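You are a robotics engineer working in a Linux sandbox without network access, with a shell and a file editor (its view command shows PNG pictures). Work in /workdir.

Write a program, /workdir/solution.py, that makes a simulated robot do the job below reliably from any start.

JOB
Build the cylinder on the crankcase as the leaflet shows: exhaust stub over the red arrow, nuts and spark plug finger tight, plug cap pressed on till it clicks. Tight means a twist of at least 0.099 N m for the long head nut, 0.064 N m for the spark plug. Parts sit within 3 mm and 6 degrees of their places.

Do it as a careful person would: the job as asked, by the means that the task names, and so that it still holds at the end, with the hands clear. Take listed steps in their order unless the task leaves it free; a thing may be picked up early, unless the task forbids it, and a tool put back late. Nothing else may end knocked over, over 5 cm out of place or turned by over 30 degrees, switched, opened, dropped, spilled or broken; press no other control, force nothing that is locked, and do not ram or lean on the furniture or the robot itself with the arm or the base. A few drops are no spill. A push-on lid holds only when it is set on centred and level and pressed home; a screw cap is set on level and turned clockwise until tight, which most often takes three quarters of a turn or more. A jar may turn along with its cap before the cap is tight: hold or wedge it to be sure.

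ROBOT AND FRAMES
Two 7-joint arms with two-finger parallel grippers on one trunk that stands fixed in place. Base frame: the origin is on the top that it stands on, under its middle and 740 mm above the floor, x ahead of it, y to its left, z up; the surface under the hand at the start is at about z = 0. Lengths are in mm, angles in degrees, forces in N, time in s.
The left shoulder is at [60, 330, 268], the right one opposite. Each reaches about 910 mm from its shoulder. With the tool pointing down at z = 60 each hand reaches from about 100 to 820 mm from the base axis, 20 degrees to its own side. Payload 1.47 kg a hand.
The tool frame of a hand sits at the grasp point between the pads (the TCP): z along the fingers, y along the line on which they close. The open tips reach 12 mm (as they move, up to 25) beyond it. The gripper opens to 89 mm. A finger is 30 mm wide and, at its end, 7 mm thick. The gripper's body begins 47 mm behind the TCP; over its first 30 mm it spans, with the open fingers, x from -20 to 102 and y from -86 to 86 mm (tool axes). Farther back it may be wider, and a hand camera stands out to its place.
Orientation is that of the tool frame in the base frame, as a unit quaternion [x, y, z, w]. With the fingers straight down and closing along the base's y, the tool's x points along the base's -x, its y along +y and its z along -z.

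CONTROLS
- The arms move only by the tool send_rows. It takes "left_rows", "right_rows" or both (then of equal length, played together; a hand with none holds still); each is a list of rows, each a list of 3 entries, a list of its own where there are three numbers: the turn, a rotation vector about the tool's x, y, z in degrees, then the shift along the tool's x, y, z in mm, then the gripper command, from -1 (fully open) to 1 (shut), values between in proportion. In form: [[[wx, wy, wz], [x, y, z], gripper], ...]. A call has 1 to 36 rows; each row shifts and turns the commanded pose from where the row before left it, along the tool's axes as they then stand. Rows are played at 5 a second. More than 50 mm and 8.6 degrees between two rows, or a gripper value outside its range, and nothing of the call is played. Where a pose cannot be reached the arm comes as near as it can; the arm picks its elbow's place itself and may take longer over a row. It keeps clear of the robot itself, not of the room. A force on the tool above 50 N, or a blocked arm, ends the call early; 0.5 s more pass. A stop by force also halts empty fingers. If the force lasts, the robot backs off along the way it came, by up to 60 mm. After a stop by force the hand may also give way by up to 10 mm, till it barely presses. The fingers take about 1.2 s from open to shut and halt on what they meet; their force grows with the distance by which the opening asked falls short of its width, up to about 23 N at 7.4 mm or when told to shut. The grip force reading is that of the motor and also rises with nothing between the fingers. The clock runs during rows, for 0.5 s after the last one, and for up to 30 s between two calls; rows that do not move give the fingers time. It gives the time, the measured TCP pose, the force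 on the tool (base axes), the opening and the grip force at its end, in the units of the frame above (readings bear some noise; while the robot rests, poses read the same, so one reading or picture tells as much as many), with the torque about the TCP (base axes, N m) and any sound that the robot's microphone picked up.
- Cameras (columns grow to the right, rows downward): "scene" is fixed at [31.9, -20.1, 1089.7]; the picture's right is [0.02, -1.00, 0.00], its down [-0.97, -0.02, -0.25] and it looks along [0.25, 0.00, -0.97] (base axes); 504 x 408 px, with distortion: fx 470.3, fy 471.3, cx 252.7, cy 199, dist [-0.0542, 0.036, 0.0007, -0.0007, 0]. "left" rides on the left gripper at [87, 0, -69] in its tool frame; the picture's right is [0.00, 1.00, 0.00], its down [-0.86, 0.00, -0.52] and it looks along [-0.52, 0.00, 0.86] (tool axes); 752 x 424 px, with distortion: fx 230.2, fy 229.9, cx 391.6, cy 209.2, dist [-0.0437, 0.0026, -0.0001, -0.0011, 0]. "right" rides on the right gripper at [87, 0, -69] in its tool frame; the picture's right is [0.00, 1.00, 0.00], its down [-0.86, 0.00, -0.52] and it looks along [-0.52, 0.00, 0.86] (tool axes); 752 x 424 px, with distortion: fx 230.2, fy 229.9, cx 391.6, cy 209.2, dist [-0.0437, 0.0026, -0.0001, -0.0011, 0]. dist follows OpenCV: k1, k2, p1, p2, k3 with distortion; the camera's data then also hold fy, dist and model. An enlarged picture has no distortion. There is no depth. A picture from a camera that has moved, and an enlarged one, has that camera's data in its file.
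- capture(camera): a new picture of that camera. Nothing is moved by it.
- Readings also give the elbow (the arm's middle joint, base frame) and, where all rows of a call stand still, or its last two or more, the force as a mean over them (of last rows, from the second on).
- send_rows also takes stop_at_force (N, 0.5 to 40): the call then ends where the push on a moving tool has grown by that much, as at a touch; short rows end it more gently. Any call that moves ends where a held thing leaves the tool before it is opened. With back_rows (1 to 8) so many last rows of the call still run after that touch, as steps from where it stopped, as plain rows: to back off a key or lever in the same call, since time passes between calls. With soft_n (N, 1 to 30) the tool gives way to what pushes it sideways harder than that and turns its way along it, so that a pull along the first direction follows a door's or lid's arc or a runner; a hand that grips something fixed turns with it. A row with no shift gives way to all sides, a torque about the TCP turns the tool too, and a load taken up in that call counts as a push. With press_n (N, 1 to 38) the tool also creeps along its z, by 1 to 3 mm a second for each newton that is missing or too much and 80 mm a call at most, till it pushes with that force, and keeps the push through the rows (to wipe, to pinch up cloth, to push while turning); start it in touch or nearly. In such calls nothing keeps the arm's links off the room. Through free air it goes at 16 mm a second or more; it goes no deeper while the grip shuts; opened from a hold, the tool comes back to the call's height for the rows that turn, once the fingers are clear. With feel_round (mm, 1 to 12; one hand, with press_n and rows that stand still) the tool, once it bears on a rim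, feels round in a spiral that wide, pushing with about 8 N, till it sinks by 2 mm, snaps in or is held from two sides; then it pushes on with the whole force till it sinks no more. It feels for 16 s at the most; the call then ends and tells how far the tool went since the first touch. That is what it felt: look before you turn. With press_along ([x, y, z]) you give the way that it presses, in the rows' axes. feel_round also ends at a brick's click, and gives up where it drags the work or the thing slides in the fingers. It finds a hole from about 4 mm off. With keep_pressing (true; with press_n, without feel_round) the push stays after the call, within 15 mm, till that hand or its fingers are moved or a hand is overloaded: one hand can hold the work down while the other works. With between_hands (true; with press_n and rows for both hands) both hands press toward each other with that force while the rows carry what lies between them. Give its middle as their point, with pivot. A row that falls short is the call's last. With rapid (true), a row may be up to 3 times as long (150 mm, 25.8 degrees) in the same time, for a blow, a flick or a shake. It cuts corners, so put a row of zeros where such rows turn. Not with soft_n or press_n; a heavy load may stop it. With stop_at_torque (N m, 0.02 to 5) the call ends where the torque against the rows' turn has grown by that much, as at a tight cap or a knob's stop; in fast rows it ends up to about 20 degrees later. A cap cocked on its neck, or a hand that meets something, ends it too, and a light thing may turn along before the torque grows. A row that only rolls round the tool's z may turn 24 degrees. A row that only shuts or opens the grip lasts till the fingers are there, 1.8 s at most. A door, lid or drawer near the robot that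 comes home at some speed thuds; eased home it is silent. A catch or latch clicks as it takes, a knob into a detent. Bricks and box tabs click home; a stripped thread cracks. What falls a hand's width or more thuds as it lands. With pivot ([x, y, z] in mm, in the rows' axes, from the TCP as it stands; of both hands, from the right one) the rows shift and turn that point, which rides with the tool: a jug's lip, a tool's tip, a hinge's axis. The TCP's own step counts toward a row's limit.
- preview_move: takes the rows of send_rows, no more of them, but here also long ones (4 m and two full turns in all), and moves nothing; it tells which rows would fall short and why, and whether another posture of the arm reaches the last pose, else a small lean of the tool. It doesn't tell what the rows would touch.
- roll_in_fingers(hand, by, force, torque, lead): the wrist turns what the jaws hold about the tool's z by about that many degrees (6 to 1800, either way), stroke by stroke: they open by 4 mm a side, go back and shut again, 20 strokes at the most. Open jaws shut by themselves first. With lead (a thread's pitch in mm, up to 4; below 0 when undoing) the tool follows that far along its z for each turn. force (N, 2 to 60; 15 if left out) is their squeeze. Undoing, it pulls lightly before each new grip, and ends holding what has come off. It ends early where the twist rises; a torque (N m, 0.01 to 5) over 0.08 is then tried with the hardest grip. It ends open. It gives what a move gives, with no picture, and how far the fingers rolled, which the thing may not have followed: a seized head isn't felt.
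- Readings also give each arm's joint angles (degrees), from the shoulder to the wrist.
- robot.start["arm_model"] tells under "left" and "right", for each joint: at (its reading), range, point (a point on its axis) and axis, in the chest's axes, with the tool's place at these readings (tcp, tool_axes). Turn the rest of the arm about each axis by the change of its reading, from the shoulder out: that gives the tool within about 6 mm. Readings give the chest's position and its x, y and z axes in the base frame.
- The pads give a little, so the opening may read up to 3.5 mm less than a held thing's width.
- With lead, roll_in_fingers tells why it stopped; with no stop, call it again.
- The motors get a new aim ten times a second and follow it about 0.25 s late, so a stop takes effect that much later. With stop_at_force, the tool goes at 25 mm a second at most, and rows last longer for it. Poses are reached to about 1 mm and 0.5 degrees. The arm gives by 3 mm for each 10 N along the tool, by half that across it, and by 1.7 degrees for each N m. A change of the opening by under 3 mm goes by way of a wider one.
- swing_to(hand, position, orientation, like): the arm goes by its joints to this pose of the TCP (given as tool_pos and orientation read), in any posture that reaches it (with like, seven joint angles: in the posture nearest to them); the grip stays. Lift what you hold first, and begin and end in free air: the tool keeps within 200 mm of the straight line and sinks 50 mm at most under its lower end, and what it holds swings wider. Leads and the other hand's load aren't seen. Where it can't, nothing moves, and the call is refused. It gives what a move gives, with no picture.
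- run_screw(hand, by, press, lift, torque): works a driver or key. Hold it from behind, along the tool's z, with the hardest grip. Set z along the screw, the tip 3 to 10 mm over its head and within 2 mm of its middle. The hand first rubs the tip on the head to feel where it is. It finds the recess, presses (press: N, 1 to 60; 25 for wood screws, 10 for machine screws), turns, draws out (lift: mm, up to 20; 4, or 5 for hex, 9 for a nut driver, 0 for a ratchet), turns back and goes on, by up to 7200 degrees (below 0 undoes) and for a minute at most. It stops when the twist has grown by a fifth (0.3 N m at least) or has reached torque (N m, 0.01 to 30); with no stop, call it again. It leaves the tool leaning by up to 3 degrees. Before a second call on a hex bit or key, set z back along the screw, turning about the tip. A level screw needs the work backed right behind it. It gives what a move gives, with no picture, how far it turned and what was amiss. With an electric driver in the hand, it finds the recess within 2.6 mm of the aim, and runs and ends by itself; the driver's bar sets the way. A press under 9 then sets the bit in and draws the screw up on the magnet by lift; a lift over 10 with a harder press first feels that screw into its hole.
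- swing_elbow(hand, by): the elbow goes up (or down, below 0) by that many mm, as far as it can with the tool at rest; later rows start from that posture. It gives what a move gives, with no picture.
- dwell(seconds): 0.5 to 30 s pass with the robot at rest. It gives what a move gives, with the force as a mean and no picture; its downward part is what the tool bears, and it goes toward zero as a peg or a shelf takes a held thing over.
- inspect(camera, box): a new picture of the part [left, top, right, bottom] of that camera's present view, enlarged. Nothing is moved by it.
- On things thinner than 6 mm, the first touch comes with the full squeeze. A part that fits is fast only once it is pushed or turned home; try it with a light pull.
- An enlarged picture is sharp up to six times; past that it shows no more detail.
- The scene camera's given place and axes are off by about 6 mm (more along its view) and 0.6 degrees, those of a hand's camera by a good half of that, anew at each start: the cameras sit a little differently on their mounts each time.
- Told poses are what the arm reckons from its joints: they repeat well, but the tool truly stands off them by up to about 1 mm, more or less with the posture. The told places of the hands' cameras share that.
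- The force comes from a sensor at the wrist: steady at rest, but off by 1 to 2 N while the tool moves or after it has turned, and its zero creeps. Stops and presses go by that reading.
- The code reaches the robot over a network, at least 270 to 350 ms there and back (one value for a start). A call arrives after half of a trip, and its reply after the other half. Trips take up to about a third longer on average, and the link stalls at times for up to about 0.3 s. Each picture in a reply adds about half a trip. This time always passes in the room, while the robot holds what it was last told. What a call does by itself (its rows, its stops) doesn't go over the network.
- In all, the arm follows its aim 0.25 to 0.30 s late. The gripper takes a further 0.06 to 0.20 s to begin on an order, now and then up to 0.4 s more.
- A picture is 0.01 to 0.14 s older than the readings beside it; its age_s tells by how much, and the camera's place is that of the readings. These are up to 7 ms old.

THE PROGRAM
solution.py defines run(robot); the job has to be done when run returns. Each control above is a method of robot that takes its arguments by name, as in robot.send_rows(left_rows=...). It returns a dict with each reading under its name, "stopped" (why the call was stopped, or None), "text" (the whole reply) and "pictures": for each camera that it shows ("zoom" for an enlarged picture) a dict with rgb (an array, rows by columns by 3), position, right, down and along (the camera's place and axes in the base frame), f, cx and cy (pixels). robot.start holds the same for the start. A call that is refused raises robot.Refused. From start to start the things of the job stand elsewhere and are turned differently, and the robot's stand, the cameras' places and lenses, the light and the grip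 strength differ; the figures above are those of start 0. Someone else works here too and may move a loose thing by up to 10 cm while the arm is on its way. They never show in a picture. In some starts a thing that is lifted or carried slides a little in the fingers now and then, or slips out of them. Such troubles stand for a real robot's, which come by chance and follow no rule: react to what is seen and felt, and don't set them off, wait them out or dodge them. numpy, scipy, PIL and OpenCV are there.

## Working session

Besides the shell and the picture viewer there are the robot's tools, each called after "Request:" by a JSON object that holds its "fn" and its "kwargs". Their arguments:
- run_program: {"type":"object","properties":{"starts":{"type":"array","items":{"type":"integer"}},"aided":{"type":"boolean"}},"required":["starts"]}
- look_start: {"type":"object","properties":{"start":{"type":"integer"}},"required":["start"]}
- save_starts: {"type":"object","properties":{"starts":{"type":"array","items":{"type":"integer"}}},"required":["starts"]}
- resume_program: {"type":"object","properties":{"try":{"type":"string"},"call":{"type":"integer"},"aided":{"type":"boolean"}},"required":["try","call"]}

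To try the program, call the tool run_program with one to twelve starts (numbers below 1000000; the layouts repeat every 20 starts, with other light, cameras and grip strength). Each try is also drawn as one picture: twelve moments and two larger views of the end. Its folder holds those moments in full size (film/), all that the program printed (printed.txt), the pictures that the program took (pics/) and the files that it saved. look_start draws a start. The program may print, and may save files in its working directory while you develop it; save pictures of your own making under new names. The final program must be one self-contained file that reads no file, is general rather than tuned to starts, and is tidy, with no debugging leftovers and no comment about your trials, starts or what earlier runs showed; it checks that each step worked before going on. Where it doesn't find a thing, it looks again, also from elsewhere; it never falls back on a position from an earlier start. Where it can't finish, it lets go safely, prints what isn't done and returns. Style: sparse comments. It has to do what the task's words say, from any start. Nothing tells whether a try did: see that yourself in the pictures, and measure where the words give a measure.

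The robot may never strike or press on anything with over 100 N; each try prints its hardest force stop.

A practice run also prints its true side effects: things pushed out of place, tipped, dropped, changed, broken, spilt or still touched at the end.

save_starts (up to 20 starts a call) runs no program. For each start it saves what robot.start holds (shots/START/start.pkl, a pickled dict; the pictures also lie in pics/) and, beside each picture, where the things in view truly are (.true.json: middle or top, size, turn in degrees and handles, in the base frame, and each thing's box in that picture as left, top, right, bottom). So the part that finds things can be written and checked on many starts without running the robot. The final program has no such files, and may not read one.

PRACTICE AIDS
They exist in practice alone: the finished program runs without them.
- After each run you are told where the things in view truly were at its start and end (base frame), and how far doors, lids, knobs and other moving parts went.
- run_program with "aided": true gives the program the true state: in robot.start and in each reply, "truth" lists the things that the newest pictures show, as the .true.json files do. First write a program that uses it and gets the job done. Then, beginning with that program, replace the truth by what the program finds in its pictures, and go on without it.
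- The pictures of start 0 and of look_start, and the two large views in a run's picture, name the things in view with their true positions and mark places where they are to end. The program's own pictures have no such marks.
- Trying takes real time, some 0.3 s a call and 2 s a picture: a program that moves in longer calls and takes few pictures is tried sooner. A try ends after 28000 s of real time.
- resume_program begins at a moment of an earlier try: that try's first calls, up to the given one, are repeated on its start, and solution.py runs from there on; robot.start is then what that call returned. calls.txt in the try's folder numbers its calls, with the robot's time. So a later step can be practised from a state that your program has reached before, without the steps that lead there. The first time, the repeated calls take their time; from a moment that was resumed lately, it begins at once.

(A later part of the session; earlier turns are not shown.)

```bash
cd /workdir; cat dev/ed.py; cat dev/build.py; wc -l src/*
```

```text
def sub(p,*pairs):
    import glob
    p=glob.glob(f'/workdir/src/{p}*')[0] if p[0].isdigit() else p
    s=open(p).read()
    for a,b in zip(pairs[::2],pairs[1::2]):
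        assert s.count(a)==1,(p,a,s.count(a))
        s=s.replace(a,b)
    open(p,'w').write(s)
def put(p,name,text):
    """replace the def/class called name by text"""
    import glob,re
    p=glob.glob(f'/workdir/src/{p}*')[0]; L=open(p).read().split('\n')
    k=[i for i,l in enumerate(L) if re.match(rf' *(def|class) {name}\b',l)]; assert len(k)==1,(name,k); k=k[0]
    ind=len(L[k])-len(L[k].lstrip()); e=k+1
    while e<len(L) and (not L[e].strip() or len(L[e])-len(L[e].lstrip())>ind): e+=1
    while not L[e-1].strip(): e-=1
    new=text.strip('\n').split('\n') if text.strip() else []
    if not new:
        while k and not L[k-1].strip(): k-=1
    open(p,'w').write('\n'.join(L[:k]+new+L[e:]))
import sys,glob
# usage: build.py [extra files...]   (no extra = final build)
s=''.join(open(f).read() for f in sorted(glob.glob('/workdir/src/*.py')))
for f in sys.argv[1:]: s+='\n'+open('/workdir/dev/'+f+'.py').read()
compile(s,'solution.py','exec')
open('/workdir/solution.py','w').write(s)
print(len(s.split('\n')),'lines')
  242 src/10_geom.py
   71 src/20_models.py
  257 src/30_vision.py
  261 src/40_arm.py
  147 src/50_parts.py
  174 src/60_scene.py
  196 src/70_plan.py
  545 src/80_job.py
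 1893 total
```

```bash
cd /workdir && cat src/50_parts.py src/60_scene.py
```

```text
# The kinds of parts: how each looks, is held and goes on.

Grip = namedtuple('Grip', 'hand width opening cost use')
Pinch = namedtuple('Pinch', 'offset heights width openings turns')
Lying = namedtuple('Lying', 'height tilts station width')
Scoop = namedtuple('Scoop', 'width opening asked leans')
Thread = namedtuple('Thread', 'hold strokes torque')
Fitting = namedtuple('Fitting', 'mouth through end force')


def pinching(point, facing, lean, width, aside=0):
    """The tool pose with the fingertips at the point, shifted aside along their edge."""
    return hand_down(point, facing, lean) @ pose([aside, 0, -tip_reach(width)])


class Kind:
    """fitting gives the heights of the part's foot where it meets its guide, is on it and is let go."""

    def __init__(self, name, shape, cue, period, places, level, fitting, pinch, lying=None, scoop=None):
        self.name, self.shape, self.cue, self.period = name, shape, cue, period
        self.seats = [pose([x, y, level]) for x, y in places]
        self.fitting, self.pinch, self.lying, self.scoop = fitting, pinch, lying, scoop
        corners = shape.corners()
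        self.height = round(corners[:, 2].max() + corners[:, 2].min(), 1)
        self.middle = Z * self.height / 2
        self.girth = np.linalg.norm(corners[:, :2], axis=1).max()
        self.radius = np.linalg.norm(corners - self.middle, axis=1).max()
        self.large, self.thin, self.reversible = self.girth > 30, self.height < 2, self.height < 21
        self.likely = 0.65 if self.thin else 0.45
        section = cv2.approxPolyDP(cv2.convexHull(np.float32(corners[:, :2])), 0.5, True)[:, 0].astype(float)
        self.hull = prism(section, 0, self.height).plain()
        rim = np.vstack([np.linspace(a, b, int(norm(b - a) / 12) + 1, endpoint=False)
                         for a, b in zip(section, np.roll(section, -1, 0))])
        self.skin = np.vstack([np.c_[rim, np.full(len(rim), z)] for z in np.linspace(0, self.height, 4)])

    def slack(self, slack):
        return slack if self.period else slack[:5] + (0.001,)

    def centred(self, T, centre):
        return placed(T, centre) @ pose(-self.middle)

    def attitudes(self):
        """The ways in which it may rest, as (turns, height of its middle)."""
        period = 90 if self.period == 360 else self.period
        yield [spin(Z, yaw) for yaw in np.arange(0, period or 1, 7.5 if self.large else 15)], self.height / 2
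        if self.lying:
            yaws = range(0, 180, 15) if self.reversible else range(0, 360, 10)
            for tilt in self.lying.tilts:
                yield ([spin(Z, yaw) @ spin(X, tilt) for yaw in yaws],
                       self.lying.height + max(0, np.cos(np.radians(tilt))) * self.height / 3)

    def lies(self, T):
        return self.lying is not None and tilt_of(T) > 35

    def grips(self, T):
        """Ways to hold it at T: fit for its seat, to stand it up, only to shift it, or to scoop it up."""
        return [*self.side_grips(T), *self.end_grips(T)] if self.lies(T) else self.standing_grips + self.scoops

    @cached_property
    def standing_grips(self):
        offset, heights, width, openings, turns = self.pinch
        leans = (0, 20, -20, -30, 35, -37, 45) if self.lying else (0, 10, -10, 20, -20, 28, -28, 38)
        stances = [(lean, 3 * np.sign(lean) + 0.22 * lean, (40 + abs(lean) / 5) * bool(lean)) for lean in leans]
        if not self.large:
            stances += [(0, 9, 18), (0, -9, 18), (0, 12, 25), (0, -12, 25)]
        if self.lying:
            stances += [(15, -9, 55), (-15, 9, 55), (-20, 5, 55), (-24, 0, 55)]
        if self.thin:
            stances += [(30, 14, 55), (-30, -14, 55)]
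        grips = []
        for lean, aside, awkward in stances:
            use = 'stand' if abs(lean) > (0 if self.lying else 28) else 'fit'
            for turn, side, height, opening in product(ROUND if lean and self.lying else turns,
                                                       (90, -90) if offset else [0], heights, openings):
                hand = spin(Z, turn) @ pinching([offset, 0, height], side, lean, width, aside)
                cost = awkward + 4 * heights.index(height) + 3 * openings.index(opening) + 8 * (turn not in turns)
                grips.append(Grip(hand, width, opening, cost, use))
        return grips

    @cached_property
    def scoops(self):
        """Only the corners of the fingers get at a thin part that lies flat."""
        width, opening, _, leans = self.scoop or Scoop(0, 0, 0, ())
        return [Grip(pinching(Z * height, turn, lean, width, 15 * np.sign(lean)), width, opening,
                     70 + 15 * leans.index(lean) + 10 * height, 'scoop')
                for turn, lean, height in product(self.pinch.turns, leans, (0, 1.5))]

    def side_grips(self, T):
        width, station = self.lying.width, self.lying.station - self.height / 2
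        for end, depth, spare, slide in product((1, -1), (7.5, 5.5, 4.3), (14, 7), (0, 1, -1, 1.5, -1.5, 2, -2)):
            axis, below = end * T[:3, 2], apply(T, self.middle) - depth * Z
            cost = (7.5 - depth) * 2 + (14 - spare) / 2 + 12 * abs(slide)
            uses = [('shift', lean) for lean in (0, 18, -18, 35)]
            if end > 0 or self.reversible:
                uses += [('stand', lean) for lean in (-20, -25, -30, -35, 50, 60, 67)]
            for use, lean in uses:
                along = station * (use == 'stand' if self.reversible else end)
                along += depth / np.tan(np.radians(2 * abs(lean))) + 4 * slide if lean else 9.5 * slide
                hand = pinching(below + along * axis, heading(axis) + 180 * (lean > 0), lean, width, 15 * np.sign(lean))
                yield Grip(inv(T) @ hand, width, width + spare, cost + 5 * (lean > 0) + 60 * (use == 'shift'), use)

    def end_grips(self, T):
        """From end to end or, for a short part, from corner to corner."""
        turns = range(0, 360, 18 if self.reversible else 180) if abs(T[2, 2]) < 0.2 else ()
        for turn, lean, spare, slide in product(turns, (0, 20, -20, -30, -37, 35, 50), (14, 7), (0, 1, -1, 1.5)):
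            width = round(np.abs(spin(Z, turn)[0, :2]) @ [self.height, self.lying.width])
            aside = 8 * slide if lean == 0 else np.sign(lean) * (3 + 4 * slide) + 0.2 * lean
            overhang = (15 - np.sign(lean) * aside) * np.sin(np.radians(abs(lean)))
            below = apply(T, self.middle) + Z * (1.8 + overhang - self.lying.height)
            hand = pinching(below, heading(T[:3, 2]) + 90 + turn, lean, width, aside)
            cost = 66 + abs(lean) / 5 + (14 - spare) / 2 + 8 * abs(slide) + abs(wrap(turn, 180)) / 6
            if turn % 180 != 90 and overhang < 5:
                yield Grip(inv(T) @ hand, width, width + spare, cost, 'shift')


class Part:
    def __init__(self, kind, T):
        self.kind, self.pose, self.tries = kind, T, 0

    @property
    def centre(self):
        return apply(self.pose, self.kind.middle)


MIDDLE, SQUARE, ROUND = [(0, 0)], range(0, 360, 90), range(0, 360, 15)
dowel = Kind('dowel', DOWEL, 'dark', 0, STUDS[:2], 65, Fitting(STUD_TOP, 135, 104, 5),
             Pinch(0, (4, 7), 10.8, (24, 17), ROUND), Lying(5.4, [90], 9, 10.8))
base_gasket = Kind('base gasket', BASE_GASKET, 'green', 90, MIDDLE, 72, Fitting(STUD_TOP, 150, 121, 3.5),
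                   Pinch(0, (-4.5, -2.8), 80, (OPEN,), SQUARE), scoop=Scoop(80, OPEN, 74, (45, 35, -35)))
barrel = Kind('barrel', BARREL, 'pale', 360, MIDDLE, 73, Fitting(STUD_TOP, 75.5, 71, 12),
              Pinch(30, (44,), 30, (42, 37), SQUARE))
head_gasket = Kind('head gasket', HEAD_GASKET, 'copper', 90, MIDDLE, 139, Fitting(STUD_TOP, 155, 144, 3),
                   Pinch(0, (-4.5, -2.8), 62, (74, 68), SQUARE), scoop=Scoop(31, 20, 31, (15, 25, -15, -25)))
head = Kind('head', HEAD, 'pale', 180, MIDDLE, 140, Fitting(STUD_TOP, 142.5, 138.5, 10),
            Pinch(29, (14.5,), 28, (38, 34), (0, 180)))
washer = Kind('washer', WASHER, 'pale', 0, STUDS, 164, Fitting(STUD_TOP, 172, 168.5, 2.5),
              Pinch(0, (-4, -2.8), 16, (28, 22), ROUND), scoop=Scoop(16, 28, 10, (35, 45, -35)))
nut = Kind('nut', NUT, 'brass', 60, STUDS, 165.6, Fitting(STUD_TOP, 174.7, 170, 4),
           Pinch(0, (6, 11), 12.8, (27, 20), range(0, 360, 60)), Lying(6.5, [90], 14, 14.8))
plug = Kind('spark plug', PLUG, 'pale', 60, MIDDLE, 141, Fitting(152, 150, 145, 5),
            Pinch(0, (32,), 12, (28, 20), ROUND), Lying(9, [99, 74], 24, 22.5))
cap = Kind('plug cap', CAP, 'red', 0, MIDDLE, 168.5, Fitting(195, 175, 166, 5),
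           Pinch(0, (24,), 19.6, (35, 28), ROUND), Lying(10, [90, 68], 31, 19.6))
STEPS = dowel, base_gasket, barrel, head_gasket, head, washer, nut, plug, cap
THREADS = {nut: Thread(11, 6, 0.15), plug: Thread(37, 5, 0.1)}


# What is known of the work place.

SURE, LIKELY = 0.72, 0.5
MARGIN = 0.7


class Scene:
    def __init__(self, case):
        self.room, self.leaflet, self.built = WALL_AND_BINS.at(case).plain(), Shape(), CASTING
        self.parts, self.done, self.failed = [], [], []
        self.case = self.ground = self.engine = None
        self.margin = MARGIN
        self.anchor(case)

    def anchor(self, case):
        self.case = case
        self.ground = TABLE + (BOARD + PLATE).at(case).plain()
        self.engine = self.built.at(case).plain()

    @property
    def top(self):
        return self.engine.bounds[:, 1, 2].max()

    def missing(self, kind):
        return len(kind.seats) - self.done.count(kind) - len(self.loose(kind))

    def loose(self, kind):
        return [part for part in self.parts if part.kind is kind]

    def things(self, without=None, engine=True):
        fixed = ROBOT + HOLDERS.at(self.case) + self.room + self.leaflet + (self.engine if engine else Shape())
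        return sum((part.kind.hull.at(part.pose) for part in self.parts if part is not without), fixed.plain())

    def add(self, kind, seat):
        self.done.append(kind)
        if kind is not washer:
            self.built += (kind.shape if kind.large else kind.shape.plain()).at(seat)
            self.anchor(self.case)

    def levels(self, point, radius):
        line = np.arange(-radius, radius + 1, 3)
        return np.unique(self.ground.tops(point[:2] + lattice(line, line).reshape(-1, 2)))

    def free_spots(self, part):
        """Flat places with room round them, the best first; for a thin part, the empty rests."""
        things, spots = self.things(part), []
        if part.kind.thin:
            rests = apply(self.case, [[x, y, RAIL_TOP] for x, y in (GASKET_RESTS if part.kind.large else WASHER_RESTS)])
            return [point for point in rests if things.clearance(point[None], 60) > 0.8 * part.kind.girth]
        for point in apply(self.case, lattice(range(-60, 300, 35), range(-360, 361, 30), [0])).reshape(-1, 3):
            point[2], *steps = self.levels(point, part.kind.girth + 12)
            room = things.clearance(point[None] + 3 * Z, 120) - part.kind.radius
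            if room > 12 and not steps and ROBOT.clearance(point[None], 200) == 200:
                remote = 20 * (point[2] != BOARD_TOP)
                spots.append((abs(norm(point - part.centre) - 150) / 15 + remote - min(room, 45), point))
        chosen = []
        for _, point in sorted(spots, key=lambda spot: spot[0]):
            if all(norm(point - other) > 55 for other in chosen):
                chosen.append(point)
        return chosen[:10]

    def rested(self, view, kind, T):
        """Fits a standing part anew, on the surface that it most likely stands on."""
        free = refine(view, kind.shape, T, kind.slack(UPRIGHT if kind.lying else FREE), 1.5)
        centre = apply(free, kind.middle)
        distance = norm(centre - view.eye)
        if tilt_of(free) < (1 + distance / 200) * (1 if kind.large else 3):
            for level in sorted(self.levels(centre, kind.girth + 12), key=lambda z: abs(z - free[2, 3])):
                point = view.on_level(view.project(centre), level + kind.height / 2)
                close = abs(level - free[2, 3]) < 2 + 0.6 * distance / kind.radius
                if close and level == self.levels(point, kind.girth * 0.7).max():
                    return refine(view, kind.shape, kind.centred(pointed(free), point), kind.slack(FLAT), 1)
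        return free

    def fitted(self, view, kind, guesses, span):
        step = 2.5 if kind.large and span > 10 else 1.5
        shape = FINS if kind is barrel else kind.shape
        slack = kind.slack(FREE if kind.large else FLAT) if tilt_of(guesses[0]) < 35 else FLAT
        _, T = locate(view, shape, guesses, span, step, slack)
        if kind is barrel:
            T = max((T @ spin(Z, yaw) for yaw in range(0, 360, 90)), key=lambda U: stub_shows(view, U))
        if kind.lies(T):
            fits = [refine(view, kind.shape, T @ spin(Z, roll), kind.slack((4, 4, 4, 8, 8, 8)), 2, T[:3, :3])
                    for roll in range(0, kind.period or 1, 20)]
        else:
            fits = [self.rested(view, kind, T)]
        return best_of((match(view, kind.shape, T) * colour_match(view, kind, T), T) for T in fits)

    def triangulated(self, kind, views, poses):
        """The pose that two views agree on, laid on the surface below if it rests flat there."""
        T, U = poses
        if kind.reversible and T[:3, 2] @ U[:3, 2] < 0:
            T = T @ pose(2 * kind.middle, 180 * X)
        foot, centre, top = (crossing(views, [apply(V, k * kind.middle) for V in (T, U)]) for k in range(3))
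        height = kind.height / 2
        if kind.lies(U):
            flat, height = apply(spin(Z, heading(U[:3, 2])) @ spin(Y, kind.lying.tilts[0]), Z), kind.lying.height
            if min(abs(axis[2] - flat[2]) for axis in (unit(top - foot), U[:3, 2])) * kind.height > 4.5:
                return kind.centred(pointed(U, top - foot), centre)
            U = pointed(U, flat)
        level = min(self.levels(centre, 9), key=lambda z: abs(z + height - centre[2]))
        places = [view.on_level(view.project(centre), level + height) for view in views]
        return kind.centred(U, np.mean(places, 0))

    def recognise(self, view, kind, point, guess=None):
        """How well a part of this kind fits the picture near the point, and its pose."""
        best = (0.0, None) if guess is None else self.fitted(view, kind, [guess], 7)
        pixel = view.project(point)
        for turns, height in kind.attitudes():
            if best[0] < SURE:
                level = self.levels(view.on_level(pixel, 5 + height), 0)[0]
                centre = view.on_level(pixel, level + height)
                guesses = [kind.centred(turn, centre) for turn in turns]
                best = best_of([best, self.fitted(view, kind, guesses, 5 + 0.4 * kind.radius)])
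        return best

    def scan(self, wide, look):
        """Notes the missing parts that show in the wide view; look enlarges a place."""
        zooms, tried = [], []
        for kind in 2 * (base_gasket, head_gasket, head, barrel) + 2 * (cap, nut, plug, washer, dowel):
            if self.missing(kind) <= 0:
                continue
            size = 2 * kind.girth if kind.large else 1.5 * kind.girth + 0.2 * kind.height
            spots = wide.spots(kind.cue, size, BOARD_TOP + 0.7 * kind.height, self.things() + PLATE.at(self.case))
            spots = [point for point in spots if abs(point[1] - wide.eye[1]) < 0.68 * wide.eye[2]
                     and not any(other is kind and norm(point - place) < 8 for other, place in tried)]
            for point in spots[:self.missing(kind) + 3]:
                if self.missing(kind) <= 0 or any(norm(point - part.centre) < 10 for part in self.parts):
                    continue
                view = next((view for view in zooms
                             if view.holds(view.project(point), (kind.radius + 8) * view.scale(point))), None)
                if view is None:
                    view = look(point, kind.radius + 25)
                    view.cover += self.engine
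                    zooms.append(view)
                tried.append((kind, point))
                score, T = self.recognise(view, kind, point)
                if score > kind.likely and self.may_rest(kind, apply(T, kind.middle)):
                    self.parts.append(Part(kind, T))

    def may_rest(self, kind, centre):
        on_rail = self.levels(centre, 0)[0] == RAIL_TOP
        return self.things().clearance(centre[None]) > 0 and not (on_rail and kind.lying)


def colour_match(view, kind, T):
    shape, scale, open_view = kind.shape.at(T), view.scale(T[:3, 3]), ~view.mask(view.cover, 4)
    inside = view.mask(shape) & open_view
    around = view.mask(shape, 4 * scale) & ~view.mask(shape, scale) & open_view
    if not inside.any() or not around.any():
        return 0.0
    if kind.cue == 'dark':
        # A shadow is dark too, but has no crisp rim.
        rim = np.vstack(cv2.findContours(np.uint8(inside), cv2.RETR_EXTERNAL, cv2.CHAIN_APPROX_NONE)[0])
        out = unit(rim - rim.mean(0)) * scale
        beyond, *within = (sample(view.soft, rim + way * out).mean(-1) for way in (1.5, -0.5, -1.5))
        return ramp((np.minimum(*within) < 0.9 * beyond).mean(), 0.45, 0.7)
    cue = view.cues[kind.cue]
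    return 1.0 if kind.cue == 'pale' else ramp(cue[inside].mean() - cue[around].mean(), 0.05, 0.25)


def stub_shows(view, T):
    """Above zero where the barrel's bright stub shows as T has it, below zero where it is lacking."""
    crown = apply(T, lattice(range(-59, -52), range(-6, 7, 2), [41]).reshape(-1, 3))
    shows = view.holds(view.project(crown)) & ~(FINS.at(T) + view.cover).hides(crown, view.eye)
    _, pixels, _, across, _ = view.outline(FINS.plain() + STUB, T)
    if not shows.any() or not len(pixels):
        return 0.0
    beside = crown[shows] + np.array([0, -28, 28])[:, None, None] * T[:3, 1]
    blue = sample(view.cues['paper'], view.project(beside)).mean(1)
    edged = ramp(view.support(pixels, across, view.scale(crown[0])).mean(), 0.15, 0.5)
    return (2 * ramp(blue[0] / blue[1:].max(), 1.15, 1.7) + edged - 1) * ramp(shows.mean(), 0, 0.5)
```

```bash
cd /workdir && cat src/40_arm.py; cat dev/debug.py dev/limit.py
```

```text
# The arms.

OPEN, WRIST, FOLDED = 88.8, 247.0, 175.0


def tip_reach(gap):
    return np.sqrt(55 ** 2 - (gap / 2 - 9) ** 2) - 30


@lru_cache(None)
def hand_boxes(gap):
    """The finger boxes and the body boxes of a hand, in its tool frame."""
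    y, tip = gap / 2, tip_reach(gap)
    knuckle_y = np.interp(gap, [0, 45, OPEN], [53, 73, 87])
    knuckle_z = np.interp(gap, [0, 45, OPEN], [-34, -44, -60])
    side = [(-15, 15, y, y + 7, tip - 38, tip), (-8, 8, y + 7, y + 13.5, tip - 50, tip - 8),
            (-14, 14, y + 2, y + 20, -50, tip - 38), (-8, 8, y + 13, y + 36, -70, tip - 50),
            (-8, 8, 40, knuckle_y, -90, knuckle_z)]
    both = [b for s in side for b in (s, (s[0], s[1], -s[3], -s[2], s[4], s[5]))]
    return both[:4], both[4:] + [(-25, 25, -51, 51, -80, -46), (-37, 37, -51, 51, -190, -80),
                                 (-58, -30, -20, 20, -120, -78), (74, 114, -14, 14, -102, -61),
                                 (30, 90, -6, 6, -120, -82)]


@lru_cache(None)
def hand_shape(gap):
    fingers, body = hand_boxes(gap)
    return sum((box(*b).plain() for b in fingers + body[:7]), Shape())


@lru_cache(None)
def hand_points(gap, step=4):
    def skin(limits, spacing):
        low, high = np.array(limits[::2]), np.array(limits[1::2])
        grid = lattice(*(np.linspace(a, b, int((b - a) / spacing) + 2) for a, b in zip(low, high)))
        return grid[((grid == low) | (grid == high)).any(-1)]

    fingers, body = hand_boxes(gap)
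    return np.vstack([skin(b, step) for b in fingers]), np.vstack([skin(b, step + 8) for b in body])


class Trouble(Exception):
    """A step did not go as planned."""


class HemmedIn(Trouble):
    """There is no room to grasp a part."""


class OutOfReach(Trouble):
    """The arm cannot get there."""


class Stuck(Exception):
    """The job cannot go on."""


class Arm:
    def __init__(self, robot, side):
        self.robot, self.side = robot, side
        start = robot.start
        model = start['arm_model'][side]
        chest = pose(start['chest position'])
        chest[:3, :3] = np.array(start['chest axes']).T
        self.heard_click = False
        self.read(start)
        self.aim, self.grip = self.tool, -1.0
        self.zero, self.limits = np.array(model['at']), np.array(model['range']).T
        self.limits[1, 3] = FOLDED
        self.pivots = apply(chest, model['point'])
        self.axes = unit(np.array(model['axis']) @ chest[:3, :3].T)
        self.zero_tool = placed(self.tool, apply(chest, model['tcp']))
        self.shoulder = self.pivots[0]
        self.outward = np.sign(self.shoulder[1])
        self.lens = start['pictures'][side]
        self.camera = inv(self.tool) @ camera_pose(self.lens)
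        self.mount, self.balance = np.eye(4), np.ones(3)
        self.case = self.load = self.held = self.width = self.release = None
        self.way_out = ()
        self.lookout = hand_down([390, self.outward * 210, 400], 0)
        self.beside = hand_down([200, self.outward * 550, 480], self.outward * 30)
        self.behind = hand_down([-260, self.outward * 447, 540], self.outward * 160)

    def read(self, reply):
        self.tool = pose(reply[self.side + '_tool_pos'])
        self.tool[:3, :3] = Rotation.from_quat(reply[self.side + '_orientation']).as_matrix()
        self.gap = reply[self.side + '_finger_gap']
        self.joints = np.array(reply[self.side + '_joint angles'])
        self.reply = reply
        self.heard_click |= any(line.startswith('heard') and ('snap' in line or 'click' in line)
                                for line in reply['text'].splitlines())
        return reply

    @property
    def place(self):
        return self.tool[:3, 3]

    @property
    def lag(self):
        return (self.aim - self.tool)[:3, 3]

    @property
    def wound(self):
        """How far the last joint is turned clockwise, seen along the fingers."""
        return self.joints[6] * np.sign(self.axes[6] @ self.zero_tool[:3, 2])

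    @property
    def twisted(self):
        return abs(self.joints[2]) > 45 or self.joints[5] < 0

    def forward(self, joints):
        T, pivots, axes = np.eye(4), [], []
        turns = Rotation.from_rotvec(self.axes * np.radians(joints - self.zero)[:, None]).as_matrix()
        for R, pivot, axis in zip(turns, self.pivots, self.axes):
            pivots.append(apply(T, pivot))
            axes.append(T[:3, :3] @ axis)
            T = T @ np.vstack([np.c_[R, pivot - R @ pivot], [0, 0, 0, 1]])
        return T @ self.zero_tool, np.array(pivots), np.array(axes)

    def ease(self, joints):
        """One where all joints are well off their limits, zero where one is at its limit."""
        spare = np.r_[np.minimum(joints - self.limits[0], self.limits[1] - joints), joints[3] - 32, joints[5] - 2]
        return min(1, *spare / [10, 10, 10, 4, 10, 10, 14, 10, 10])

    def posture(self, T, ease=0):
        """Joint angles for T with the elbow up, or None if that is out of reach."""
        wrist = apply(T, -WRIST * Z) - self.shoulder
        joints = np.array([heading(wrist) * self.axes[0, 2], -10, 0, 130, 0, 60, 0])
        now, _, axes = self.forward(joints)
        joints[6] = np.degrees(np.arctan2(np.cross(now[:3, 0], T[:3, 0]) @ axes[6], now[:3, 0] @ T[:3, 0]))
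        for _ in range(30):
            now, pivots, axes = self.forward(joints)
            miss = np.r_[(T - now)[:3, 3], 200 * np.radians(turn_of(T @ inv(now)))]
            if norm(miss) < 0.3:
                joints[6] = wrap(joints[6])
                return joints if self.ease(joints) >= ease else None
            J = np.vstack([np.cross(axes, now[:3, 3] - pivots).T, 200 * axes.T])
            J[:, 2] = 0
            step = np.degrees(np.linalg.solve(J.T @ J + 20 * np.eye(7), J.T @ miss))
            joints += step * min(1, 20 / np.abs(step).max())
        return None

    def limbs(self, joints):
        """Points along the middle of the forearm and the wrist."""
        T, pivots, _ = self.forward(joints)
        knots = [pivots[3], pivots[5], apply(T, -WRIST * Z), apply(T, -190 * Z)]
        return np.vstack([np.linspace(a, b, 6) for a, b in zip(knots, knots[1:])])

    def polar(self, T):
        """Radius, height and bearing about the shoulder; the wrist's bearing, its roll and its lean."""
        out = T[:3, 3] - self.shoulder
        upright = pointed(T, -Z)
        away = heading(apply(T, -WRIST * Z) - self.shoulder)
        return np.r_[norm(out[:2]), out[2], heading(out), away, wrap(heading(upright[:3, 0]) - away),
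                     turn_of(T @ inv(upright))]

    def roll(self, T):
        return self.polar(T)[4]

    def arc(self, A, B):
        """Poses from A to B round the shoulder; the wrist rolls on its own, which leaves the elbow in place."""
        a, b = self.polar(A), self.polar(B)
        turn = np.hypot(b[3] - a[3], norm((b - a)[5:]))
        length = np.hypot(norm((b - a)[:2]), max(a[0], b[0]) * np.radians(b[2] - a[2]))
        way = np.linspace(a, b, int(max(length / 44, turn / 8.2)) + 2)
        rolls, half = np.linspace(a[4], b[4], int(abs(b[4] - a[4]) / 23) + 2), len(way) // 2
        steps = ([(q, a[4]) for q in way[:half]] + [(way[half], roll) for roll in rolls]
                 + [(q, b[4]) for q in way[half + 1:]])
        return [pose(self.shoulder + apply(spin(Z, q[2]), [q[0], 0, q[1]]), q[5:]) @ hand_down(0, q[3] + roll)
                for q, roll in steps]

    def rows(self, poses, step=45):
        rows = []
        for A, B in zip([self.aim, *poses], poses):
            only_rolls = np.allclose(A[:, 2:], B[:, 2:], 0, 1e-8)
            way = stepped([A, B], step, 23.5 if only_rolls else 8.4)
            changes = [inv(C) @ D for C, D in zip(way, way[1:])]
            rows += [self.row(turn_of(change), change[:3, 3]) for change in changes]
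        return rows

    def row(self, turn=(0, 0, 0), shift=(0, 0, 0)):
        return [[round(float(v), 4) for v in turn], [round(float(v), 4) for v in shift], self.grip]

    def send(self, rows, **options):
        """Plays the rows; tells whether they ran to their end."""
        for k in range(0, len(rows), 36):
            reply = self.read(self.robot.send_rows(**{self.side + '_rows': rows[k:k + 36]}, **options))
            for turn, shift, _ in rows[k:k + 36]:
                self.aim = self.aim @ pose(shift, turn)
            if not self.arrived(reply['stopped'] or 'out of reach' in reply['text'] or 'press_n' in options):
                return False
        return True

    def arrived(self, cut_short):
        """Whether the hand is at its aim; if not, it goes on from where it is."""
        if not cut_short and not near(self.aim, self.tool, 3, 2):
            self.read(self.robot.dwell(seconds=0.7))
        if cut_short or not near(self.aim, self.tool, 10, 3):
            self.aim = self.tool
            return False
        return True

    def move(self, *poses, step=45):
        if not self.send(self.rows(poses + poses[-1:], step)):
            reason = self.reply['stopped']
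            raise Trouble(f'the {self.side} arm {reason}') if reason else OutOfReach(f'the {self.side} arm fell short')
        if norm(self.lag) > 1.5:
            # Rows are steps along the tool's axes, so a small error in its turn adds up over a long way.
            self.aim = placed(self.aim, self.place)

    def feel(self, *poses, force):
        """Moves gently; tells whether it got there without a touch."""
        return self.send(self.rows(poses, 4.9), stop_at_force=force)

    def push(self, rows, force, **options):
        self.send([self.row()] * rows, press_n=force, press_along=(-self.aim[2, :3]).tolist(), **options)

    def withdraw(self):
        self.move(*self.way_out, step=20)
        self.way_out = ()

    def holding(self):
        return min(self.width, self.load.kind.pinch.width) - 3.5 < self.gap < self.width + 3.5

    def check_hold(self):
        if not self.holding():
            raise Trouble(f'the {self.load.kind.name} slipped from the fingers')

    def set_opening(self, gap):
        self.grip = float(np.clip(1 - 2 * gap / OPEN, -1, 1))

    def open_to(self, gap):
        self.set_opening(gap)
        self.send([self.row()] * 2)

    def swing(self, T, like=None):
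        reply = self.read(self.robot.swing_to(hand=self.side, position=T[:3, 3].tolist(),
                                              orientation=Rotation.from_matrix(T[:3, :3]).as_quat().tolist(),
                                              like=(self.posture(T) if like is None else like).tolist()))
        self.aim = T
        if not self.arrived(reply['stopped']):
            raise Trouble(f'the {self.side} arm {reply["stopped"] or "was held up"}')

    def picture(self, frame=(140, 0, 640, 282)):
        zoom = self.robot.inspect(camera=self.side, box=[int(round(v)) for v in frame])['pictures']['zoom']
        self.tool = camera_pose(zoom) @ inv(self.camera)
        return View(zoom, self.mount, hand_shape(round(self.gap)).at(self.tool), self.balance)

    def look(self, point, radius):
        """An enlarged picture of what lies within radius of the point."""
        local = apply(inv(self.tool @ self.camera @ self.mount), point)
        depth = max(local[2], 20)
        flat = local[:2] / depth
        size = np.array(self.lens['rgb'].shape[1::-1])
        share = self.lens['f'] * radius / depth * np.hypot(1, flat[1]) / size[1]
        half = size * np.clip(share, 1 / 12, 1 / 2)
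        flat *= 1 + self.lens['dist'][0] * min(flat @ flat, 4)
        middle = np.clip(self.lens['f'] * flat + [self.lens['cx'], self.lens['cy']], half, size - half)
        return self.picture(np.r_[middle - half, middle + half])
# ---- development only ----
import pickle, sys, traceback, time as _time
_OUT=open('out.txt','w'); _N=[0]; _T=[0.0]; _V=[0]; _TRUTH=[None]; _T0=_time.time()
np.set_printoptions(precision=1,suppress=True,linewidth=200)
def ps(T): return f'{T[:3,3]} y{heading(T[:3,0]):.0f} t{tilt_of(T):.1f}'+(f' az{heading(T[:3,2]):.0f}' if 15<tilt_of(T)<170 else '')
def _s(x):
    if isinstance(x,np.ndarray) and x.shape==(4,4): return ps(x)
    if isinstance(x,(float,np.floating)): return round(float(x),2)
    return x
def log(*a):
    print(f'[{_N[0]} {_T[0]:.0f}s]',*map(_s,a),file=_OUT); _OUT.flush()
_SEEN=set()
class Spy:
    def __init__(s,r): s.r=r; s.start=r.start; s.Refused=r.Refused
    def __getattr__(s,n):
        if n.startswith('__'): raise AttributeError(n)
        def f(**k):
            _N[0]+=1
            try: r=getattr(s.r,n)(**k)
            except s.Refused as e:
                log('  REFUSED',n,e); raise
            _T[0]=r.get('time',_T[0]); _TRUTH[0]=r.get('truth',_TRUTH[0])
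            ex=[l.split('; the commanded')[0].replace('the force on the tool changed by as much as was asked','touch') for l in r['text'].split('\n') if not l.startswith(('left_','right_','chest','time','head pan')) and 'joints allow' not in l and 'of its own' not in l and 'every row is in reach' not in l]
            side=k.get('hand') or ('left' if 'left_rows' in k else 'right')
            ex+=['settle'] if n=='dwell' else []
            ex+=[f"by {k['by']:.0f} {r[side+'_joint angles']}"] if n=='swing_elbow' else []
            ex=[l for l in ex if not l.startswith(('hardest','stops so')) or (l not in _SEEN and not _SEEN.add(l))]
            if ex or r['stopped']: log('  >',n,{a:b for a,b in k.items() if 'rows' not in a and n=='send_rows'},ex,*[r.get(side+x) for x in('_tool_pos','_wrist_force','_finger_gap')])
            return r
        return f
_picture=Arm.picture
def _pic(self,*a):
    v=_picture(self,*a); _V[0]+=1; v.id=_V[0]; v.truth=_TRUTH[0]
    pickle.dump(dict(png=cv2.imencode('.png',v.rgb.astype('u1'))[1],f=v.f,centre=v.centre,told=v.told,mount=self.mount,tool=self.tool,gap=self.gap,case=self.case,side=self.side,call=_N[0],balance=self.balance,truth=_TRUTH[0],held=self.held,wide=not a,by=[f.name for f in traceback.extract_stack()][-6:-1]),open(f'v{v.id:03d}.pkl','wb'))
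    return v
Arm.picture=_pic
def _wrap(owner,name,after=None,before=None):
    old=owner[name] if isinstance(owner,dict) else getattr(owner,name)
    def f(*a,**k):
        if before: before(*a,**k)
        t=_time.process_time(); r=old(*a,**k); t=_time.process_time()-t
        if after: after(r,t,*a,**k)
        return r
    if isinstance(owner,dict): owner[name]=f
    else: setattr(owner,name,f)
_NAMES={'head':'cylinder head','plug cap':'plug cap','spark plug':'spark'}
def _tr(kind,T):
    if not _TRUTH[0] or T is None: return ''
    c=apply(T,kind.middle+(-8*X if kind is barrel else 0)); ts=[t for t in _TRUTH[0] if _NAMES.get(kind.name,kind.name) in t['name']]
    if not ts: return 'TRUE none'
    t=min(ts,key=lambda t:norm(t['centre']-c)); return f"TRUE d{t['centre']-c} y{wrap(t['yaw']+90):.0f} t{t['tilt']}"
_M=[]
_wrap(globals(),'match',lambda r,t,v,s,T:_M.append((r,T)))
_wrap(Scene,'recognise',lambda r,t,s,v,k,p,g=None:log(' rec',k.name,f'v{v.id}',p,r[0],r[1],_tr(k,r[1]),f'{t:.1f}s'))
_wrap(Scene,'triangulated',lambda r,t,s,k,v,p:log(' tri',r,_tr(k,r)))
_wrap(Job,'gauge_camera',lambda r,t,j,a,c:log('cal',a.side,a.mount,a.case))
_wrap(globals(),'calibrate',lambda r,t,*a:log('calibrate miss',r[2]))
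_wrap(globals(),'find_leaflet',lambda r,t,*a:log('leaflet',r))
_wrap(Job,'find_crankcase',lambda r,t,*a:log('crankcase',r,_M[-1][0],f'{t:.1f}s'))
_wrap(Scene,'scan',lambda r,t,s,w,l:log('scan',f'v{w.id}','missing',[(k.name,s.missing(k)) for k in STEPS if s.missing(k)],f'{t:.1f}s'))
_wrap(globals(),'plan_grasp',lambda r,t,*a:log(' plan',r.arm.side,r.grip.use,r.cost,r.way[-1],'open',r.grip.opening,'->',r.goal@r.grip.hand,f'{t:.1f}s'))
_wrap(globals(),'route',lambda r,t,*a,**k:t>1 and log('  route',len(r),f'{t:.1f}s'))
_H=[None]
def _gb(j,a): _H[0]=a.held; _M.clear()
_wrap(Job,'gauge_hold',lambda r,t,j,a:log(' hold',f'v{_V[0]}',np.array([m[0]*100 for m in _M]).round(),apply(a.held,a.load.kind.middle)-apply(_H[0],a.load.kind.middle),turn_of(a.held@inv(_H[0])),a.gap,_tr(a.load.kind,a.tool@a.held),f'{t:.1f}s'),_gb)
_wrap(Job,'lower',lambda r,t,j,a,g:log(' lowered',inv(a.case)@a.tool@a.held,a.joints))
_wrap(Job,'grasp',lambda r,t,j,p,pl:log(' grasped',pl.arm.gap,(pl.arm.held-inv(pl.grip.hand))[:3,3],pl.arm.joints))
_wrap(Job,'put_down',lambda r,t,j,a,g:log(' put down',g,a.joints))
_wrap(Job,'seen_at',lambda r,t,j,a,k,g,*p:log(' check',f'v{_V[0]}',r,best_of(_M)[0],inv(a.case@g)@best_of(_M)[1],_tr(k,a.case@g)),lambda *a:_M.clear())
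_MSG=[None]; _print=print
def print(*a,**k):
    if not k: _MSG[0]=a[0]
    _print(*a,**k)
_wrap(Job,'recover',None,lambda j:log('RECOVER',_MSG[0],j.active.tool,j.active.gap,j.active.joints))
_wrap(Job,'relocate',lambda r,t,j,a:log(' relocate',f'v{_V[0]}',np.array([m[0]*100 for m in _M]).round(),best_of(_M)[1],_M[-1][1],f'{t:.1f}s'),lambda *a:_M.clear())
def _save(j):
    rs=j.robot; j.robot=None
    for a in j.arms: a.robot=None
    st=dict(arms=[{k:v for k,v in a.__dict__.items() if k not in('reply','lens','load')}|dict(lens={k:v for k,v in a.lens.items() if k!='rgb'}) for a in j.arms],active=j.active and j.active.side,case=j.scene.case,leaflet=j.scene.leaflet.solids,done=[k.name for k in j.scene.done],parts=[(p.kind.name,p.pose) for p in j.scene.parts],n=_N[0],v=_V[0])
    j.robot=rs
    for a in j.arms: a.robot=rs
    pickle.dump(st,open(f'state{_N[0]}.pkl','wb'))
_wrap(Job,'step',None,lambda j,k,s:(log('==',k.name,f'real {_time.time()-_T0:.0f}'),_save(j)))
_snd=Arm.send
def _send(a,rows,**o):
    T=a.aim
    for w,d,_ in rows: T=T@pose(d,w)
    r=_snd(a,rows,**o)
    if not r and not a.reply['stopped'] and 'press_n' not in o: log('  SHORT',T,'at',a.tool,a.joints,[l[:90] for l in a.reply['text'].split('\n') if 'joints allow' in l or 'of its own' in l])
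    return r
Arm.send=_send
_run=run
def run(robot):
    try: _run(Spy(robot))
    except BaseException as e: log(traceback.format_exc()[-1500:] if not isinstance(e,RuntimeError) else e); print("DEV ABORT",repr(e))
    finally: log('end',f'real {_time.time()-_T0:.0f}')

_R=[0]; _MAXR=[12]; _MAXT=[7000]
def _lim(j):
    _R[0]+=1
    if _R[0]>_MAXR[0]: raise RuntimeError('too many recoveries')
_wrap(Job,'recover',None,_lim)
def _lim2(j,k,s):
    if _time.time()-_T0>_MAXT[0]: raise RuntimeError('time')
_wrap(Job,'fit',None,_lim2)
```

```bash
cd /workdir && ls runs | tail -14; d=$(ls -d runs/032*286); ls $d | grep -v '^v\|^state' ; grep -n feel_round $d/calls.txt | tail -2 | cut -c1-400; grep -n -A14 "def spots" src/30_vision.py; cat dev/thr.py | head -30
```

```text
031_start277
031_start279
032_start280
032_start282
032_start284
032_start285
032_start286
032_start288
032_start289
032_start290
032_start292
032_start294
032_start295
032_start298
calls.txt
film
film.png
out.txt
pics
printed.txt
solution.py
58:    def spots(self, cue, size, height, known):
59-        """Places at that height where a patch of the cue stands alone, the clearest first."""
60-        grid = lattice(np.arange(0, 680, 2), np.arange(-640, 640, 2), [height])[:, :, 0]
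61-        pixels = self.project(grid)
62-        plan = sample(self.cues[cue] * ~self.mask(known + self.cover, 3), pixels) * self.holds(pixels)
63-        sigma = size / 6
64-        patch, around = (cv2.GaussianBlur(plan, (0, 0), sigma * k) for k in (1, 2.5))
65-        response = patch - (1.8 if size < 50 else 1.1) * around
66-        window = np.ones((2 * int(2 * sigma) + 1,) * 2)
67-        peaks = (response == cv2.dilate(response, window)) & (response > 0.015)
68-        return grid[peaks][np.argsort(-response[peaks])]
69-
70-    @cached_property
71-    def directions(self):
72-        """Edge directions as doubled angles, of even strength."""
import re,glob,sys,numpy as np
for d in sorted(sum((glob.glob(f'runs/{r}_start*') for r in sys.argv[1:]),[])):
    out=[]; st=None
    for l in open(d+'/out.txt'):
        m=re.search(r' plan (\w+) fit .*-> \[(.*?)\]',l)
        if m: side=m[1][0]; goal=np.array(m[2].split(),float)
        if ' == ' in l: kind=l.split('== ')[1][:4]
        if ' lowered' in l and kind in('nut ','spar'): st=dict(s=0,t=0)
        if st is None: continue
        if 'settle' in l: st['s']+=1
        if "'stop_at_torque': 0.09" in l: st['t']+=1
        if 'roll_in_fingers' in l:
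            p,f=[np.array(x.split(','),float) for x in re.findall(r'\[([-\d., ]+)\]',l)[-2:]]
            out.append(f"{side}{np.hypot(*(p-goal)[:2]):.1f}"+'s'*st['s']+'T'*st['t']); st=None
    print(d[5:],*out)
```

```bash
cd /workdir && tail -5 runs/032_start286/calls.txt | cut -c1-200; grep -h -o "; the commanded[^]]*" -r runs/0[01]*/out.txt runs/0[01]*/printed.txt 2>/dev/null | cut -c1-160 | sort | uniq -c | sort -rn | head -5; grep feel_round runs/032_start286/out.txt | tail -3 | cut -c1-500; python3 dev/thr.py 032
```

```text
484 1640.0 s send_rows
485 1642.1 s send_rows
486 1643.7 s send_rows
487 1644.1 s inspect
488 1647.9 s send_rows
     18 ; the commanded pose now lies on the row's line, as far along as the tool got"
      2 ; the commanded pose is now the measured one'
      1 ; the commanded pose is now the measured one). Not done: 4 x washer, 4 x nut, 1 x spark plug, 1 x plug cap.
      1 ; the commanded pose is now the measured one)') [ 506.8 -351.9  233.9
      1 ; the commanded pose is now the measured one
[394 1150s]   > send_rows {'press_n': 3, 'press_along': [0.0019429987013324854, 0.0004762447898219686, 0.9999979989714715], 'feel_round': 3} ['the right tool went since the first touch: [3.0, -0.6, -3.6]', 'stopped in row 4 (right hand): it sank and bears again, or is held from two sides'] [329.7, 67.9, 204.5] [0.2, 0.5, 0.7] 12.8
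[422 1318s]   > send_rows {'press_n': 3, 'press_along': [0.00890893532624777, -0.0007757331477971576, 0.9999600137552682], 'feel_round': 3} ['the right tool went since the first touch: [0.1, -0.7, 0.0]', 'stopped in row 4 (right hand): it sank and bears again, or is held from two sides'] [269.1, 9.3, 204.1] [-0.1, 1.1, 0.1] 12.8
[446 1488s]   > send_rows {'press_n': 3, 'press_along': [-0.0035579995957728244, 0.005230939788160947, 0.9999799887536794], 'feel_round': 3} ['the right tool went since the first touch: [0.3, 0.4, 0.0]'] [298.5, 39.0, 204.8] [-6.2, -4.9, 5.8] 12.0
032_start280 l0.4ssssssssssss r11.8 l0.9 r0.9 l1.0
032_start282 l0.4 r1.6T l0.4 r0.8T r0.8T
032_start284 l0.8 l0.7 l1.7ssss r0.6sssss r0.2
032_start285 l0.2 l0.6 l0.4 r0.8s l0.6
032_start286 l0.4 r2.4ssssT r1.3sssT r0.1T r1.4sssssssss
032_start288 l9.2 l0.1 l0.4 r1.1 r1.0T
032_start289 l0.6T r0.8ssssss r0.4 r0.5 l0.7T
032_start290 l0.3 l0.5 l0.7 r0.8 r0.9ss
032_start292 l0.4 l1.1 l0.4 l0.6 r0.5sssssss
032_start294 l0.6 l0.1 l0.1 r0.4ss l0.3
032_start295 l1.1 l0.2 l0.5 r1.0 r0.4
032_start298 l0.5 l0.4 r0.1ss l0.1ss l0.4
```

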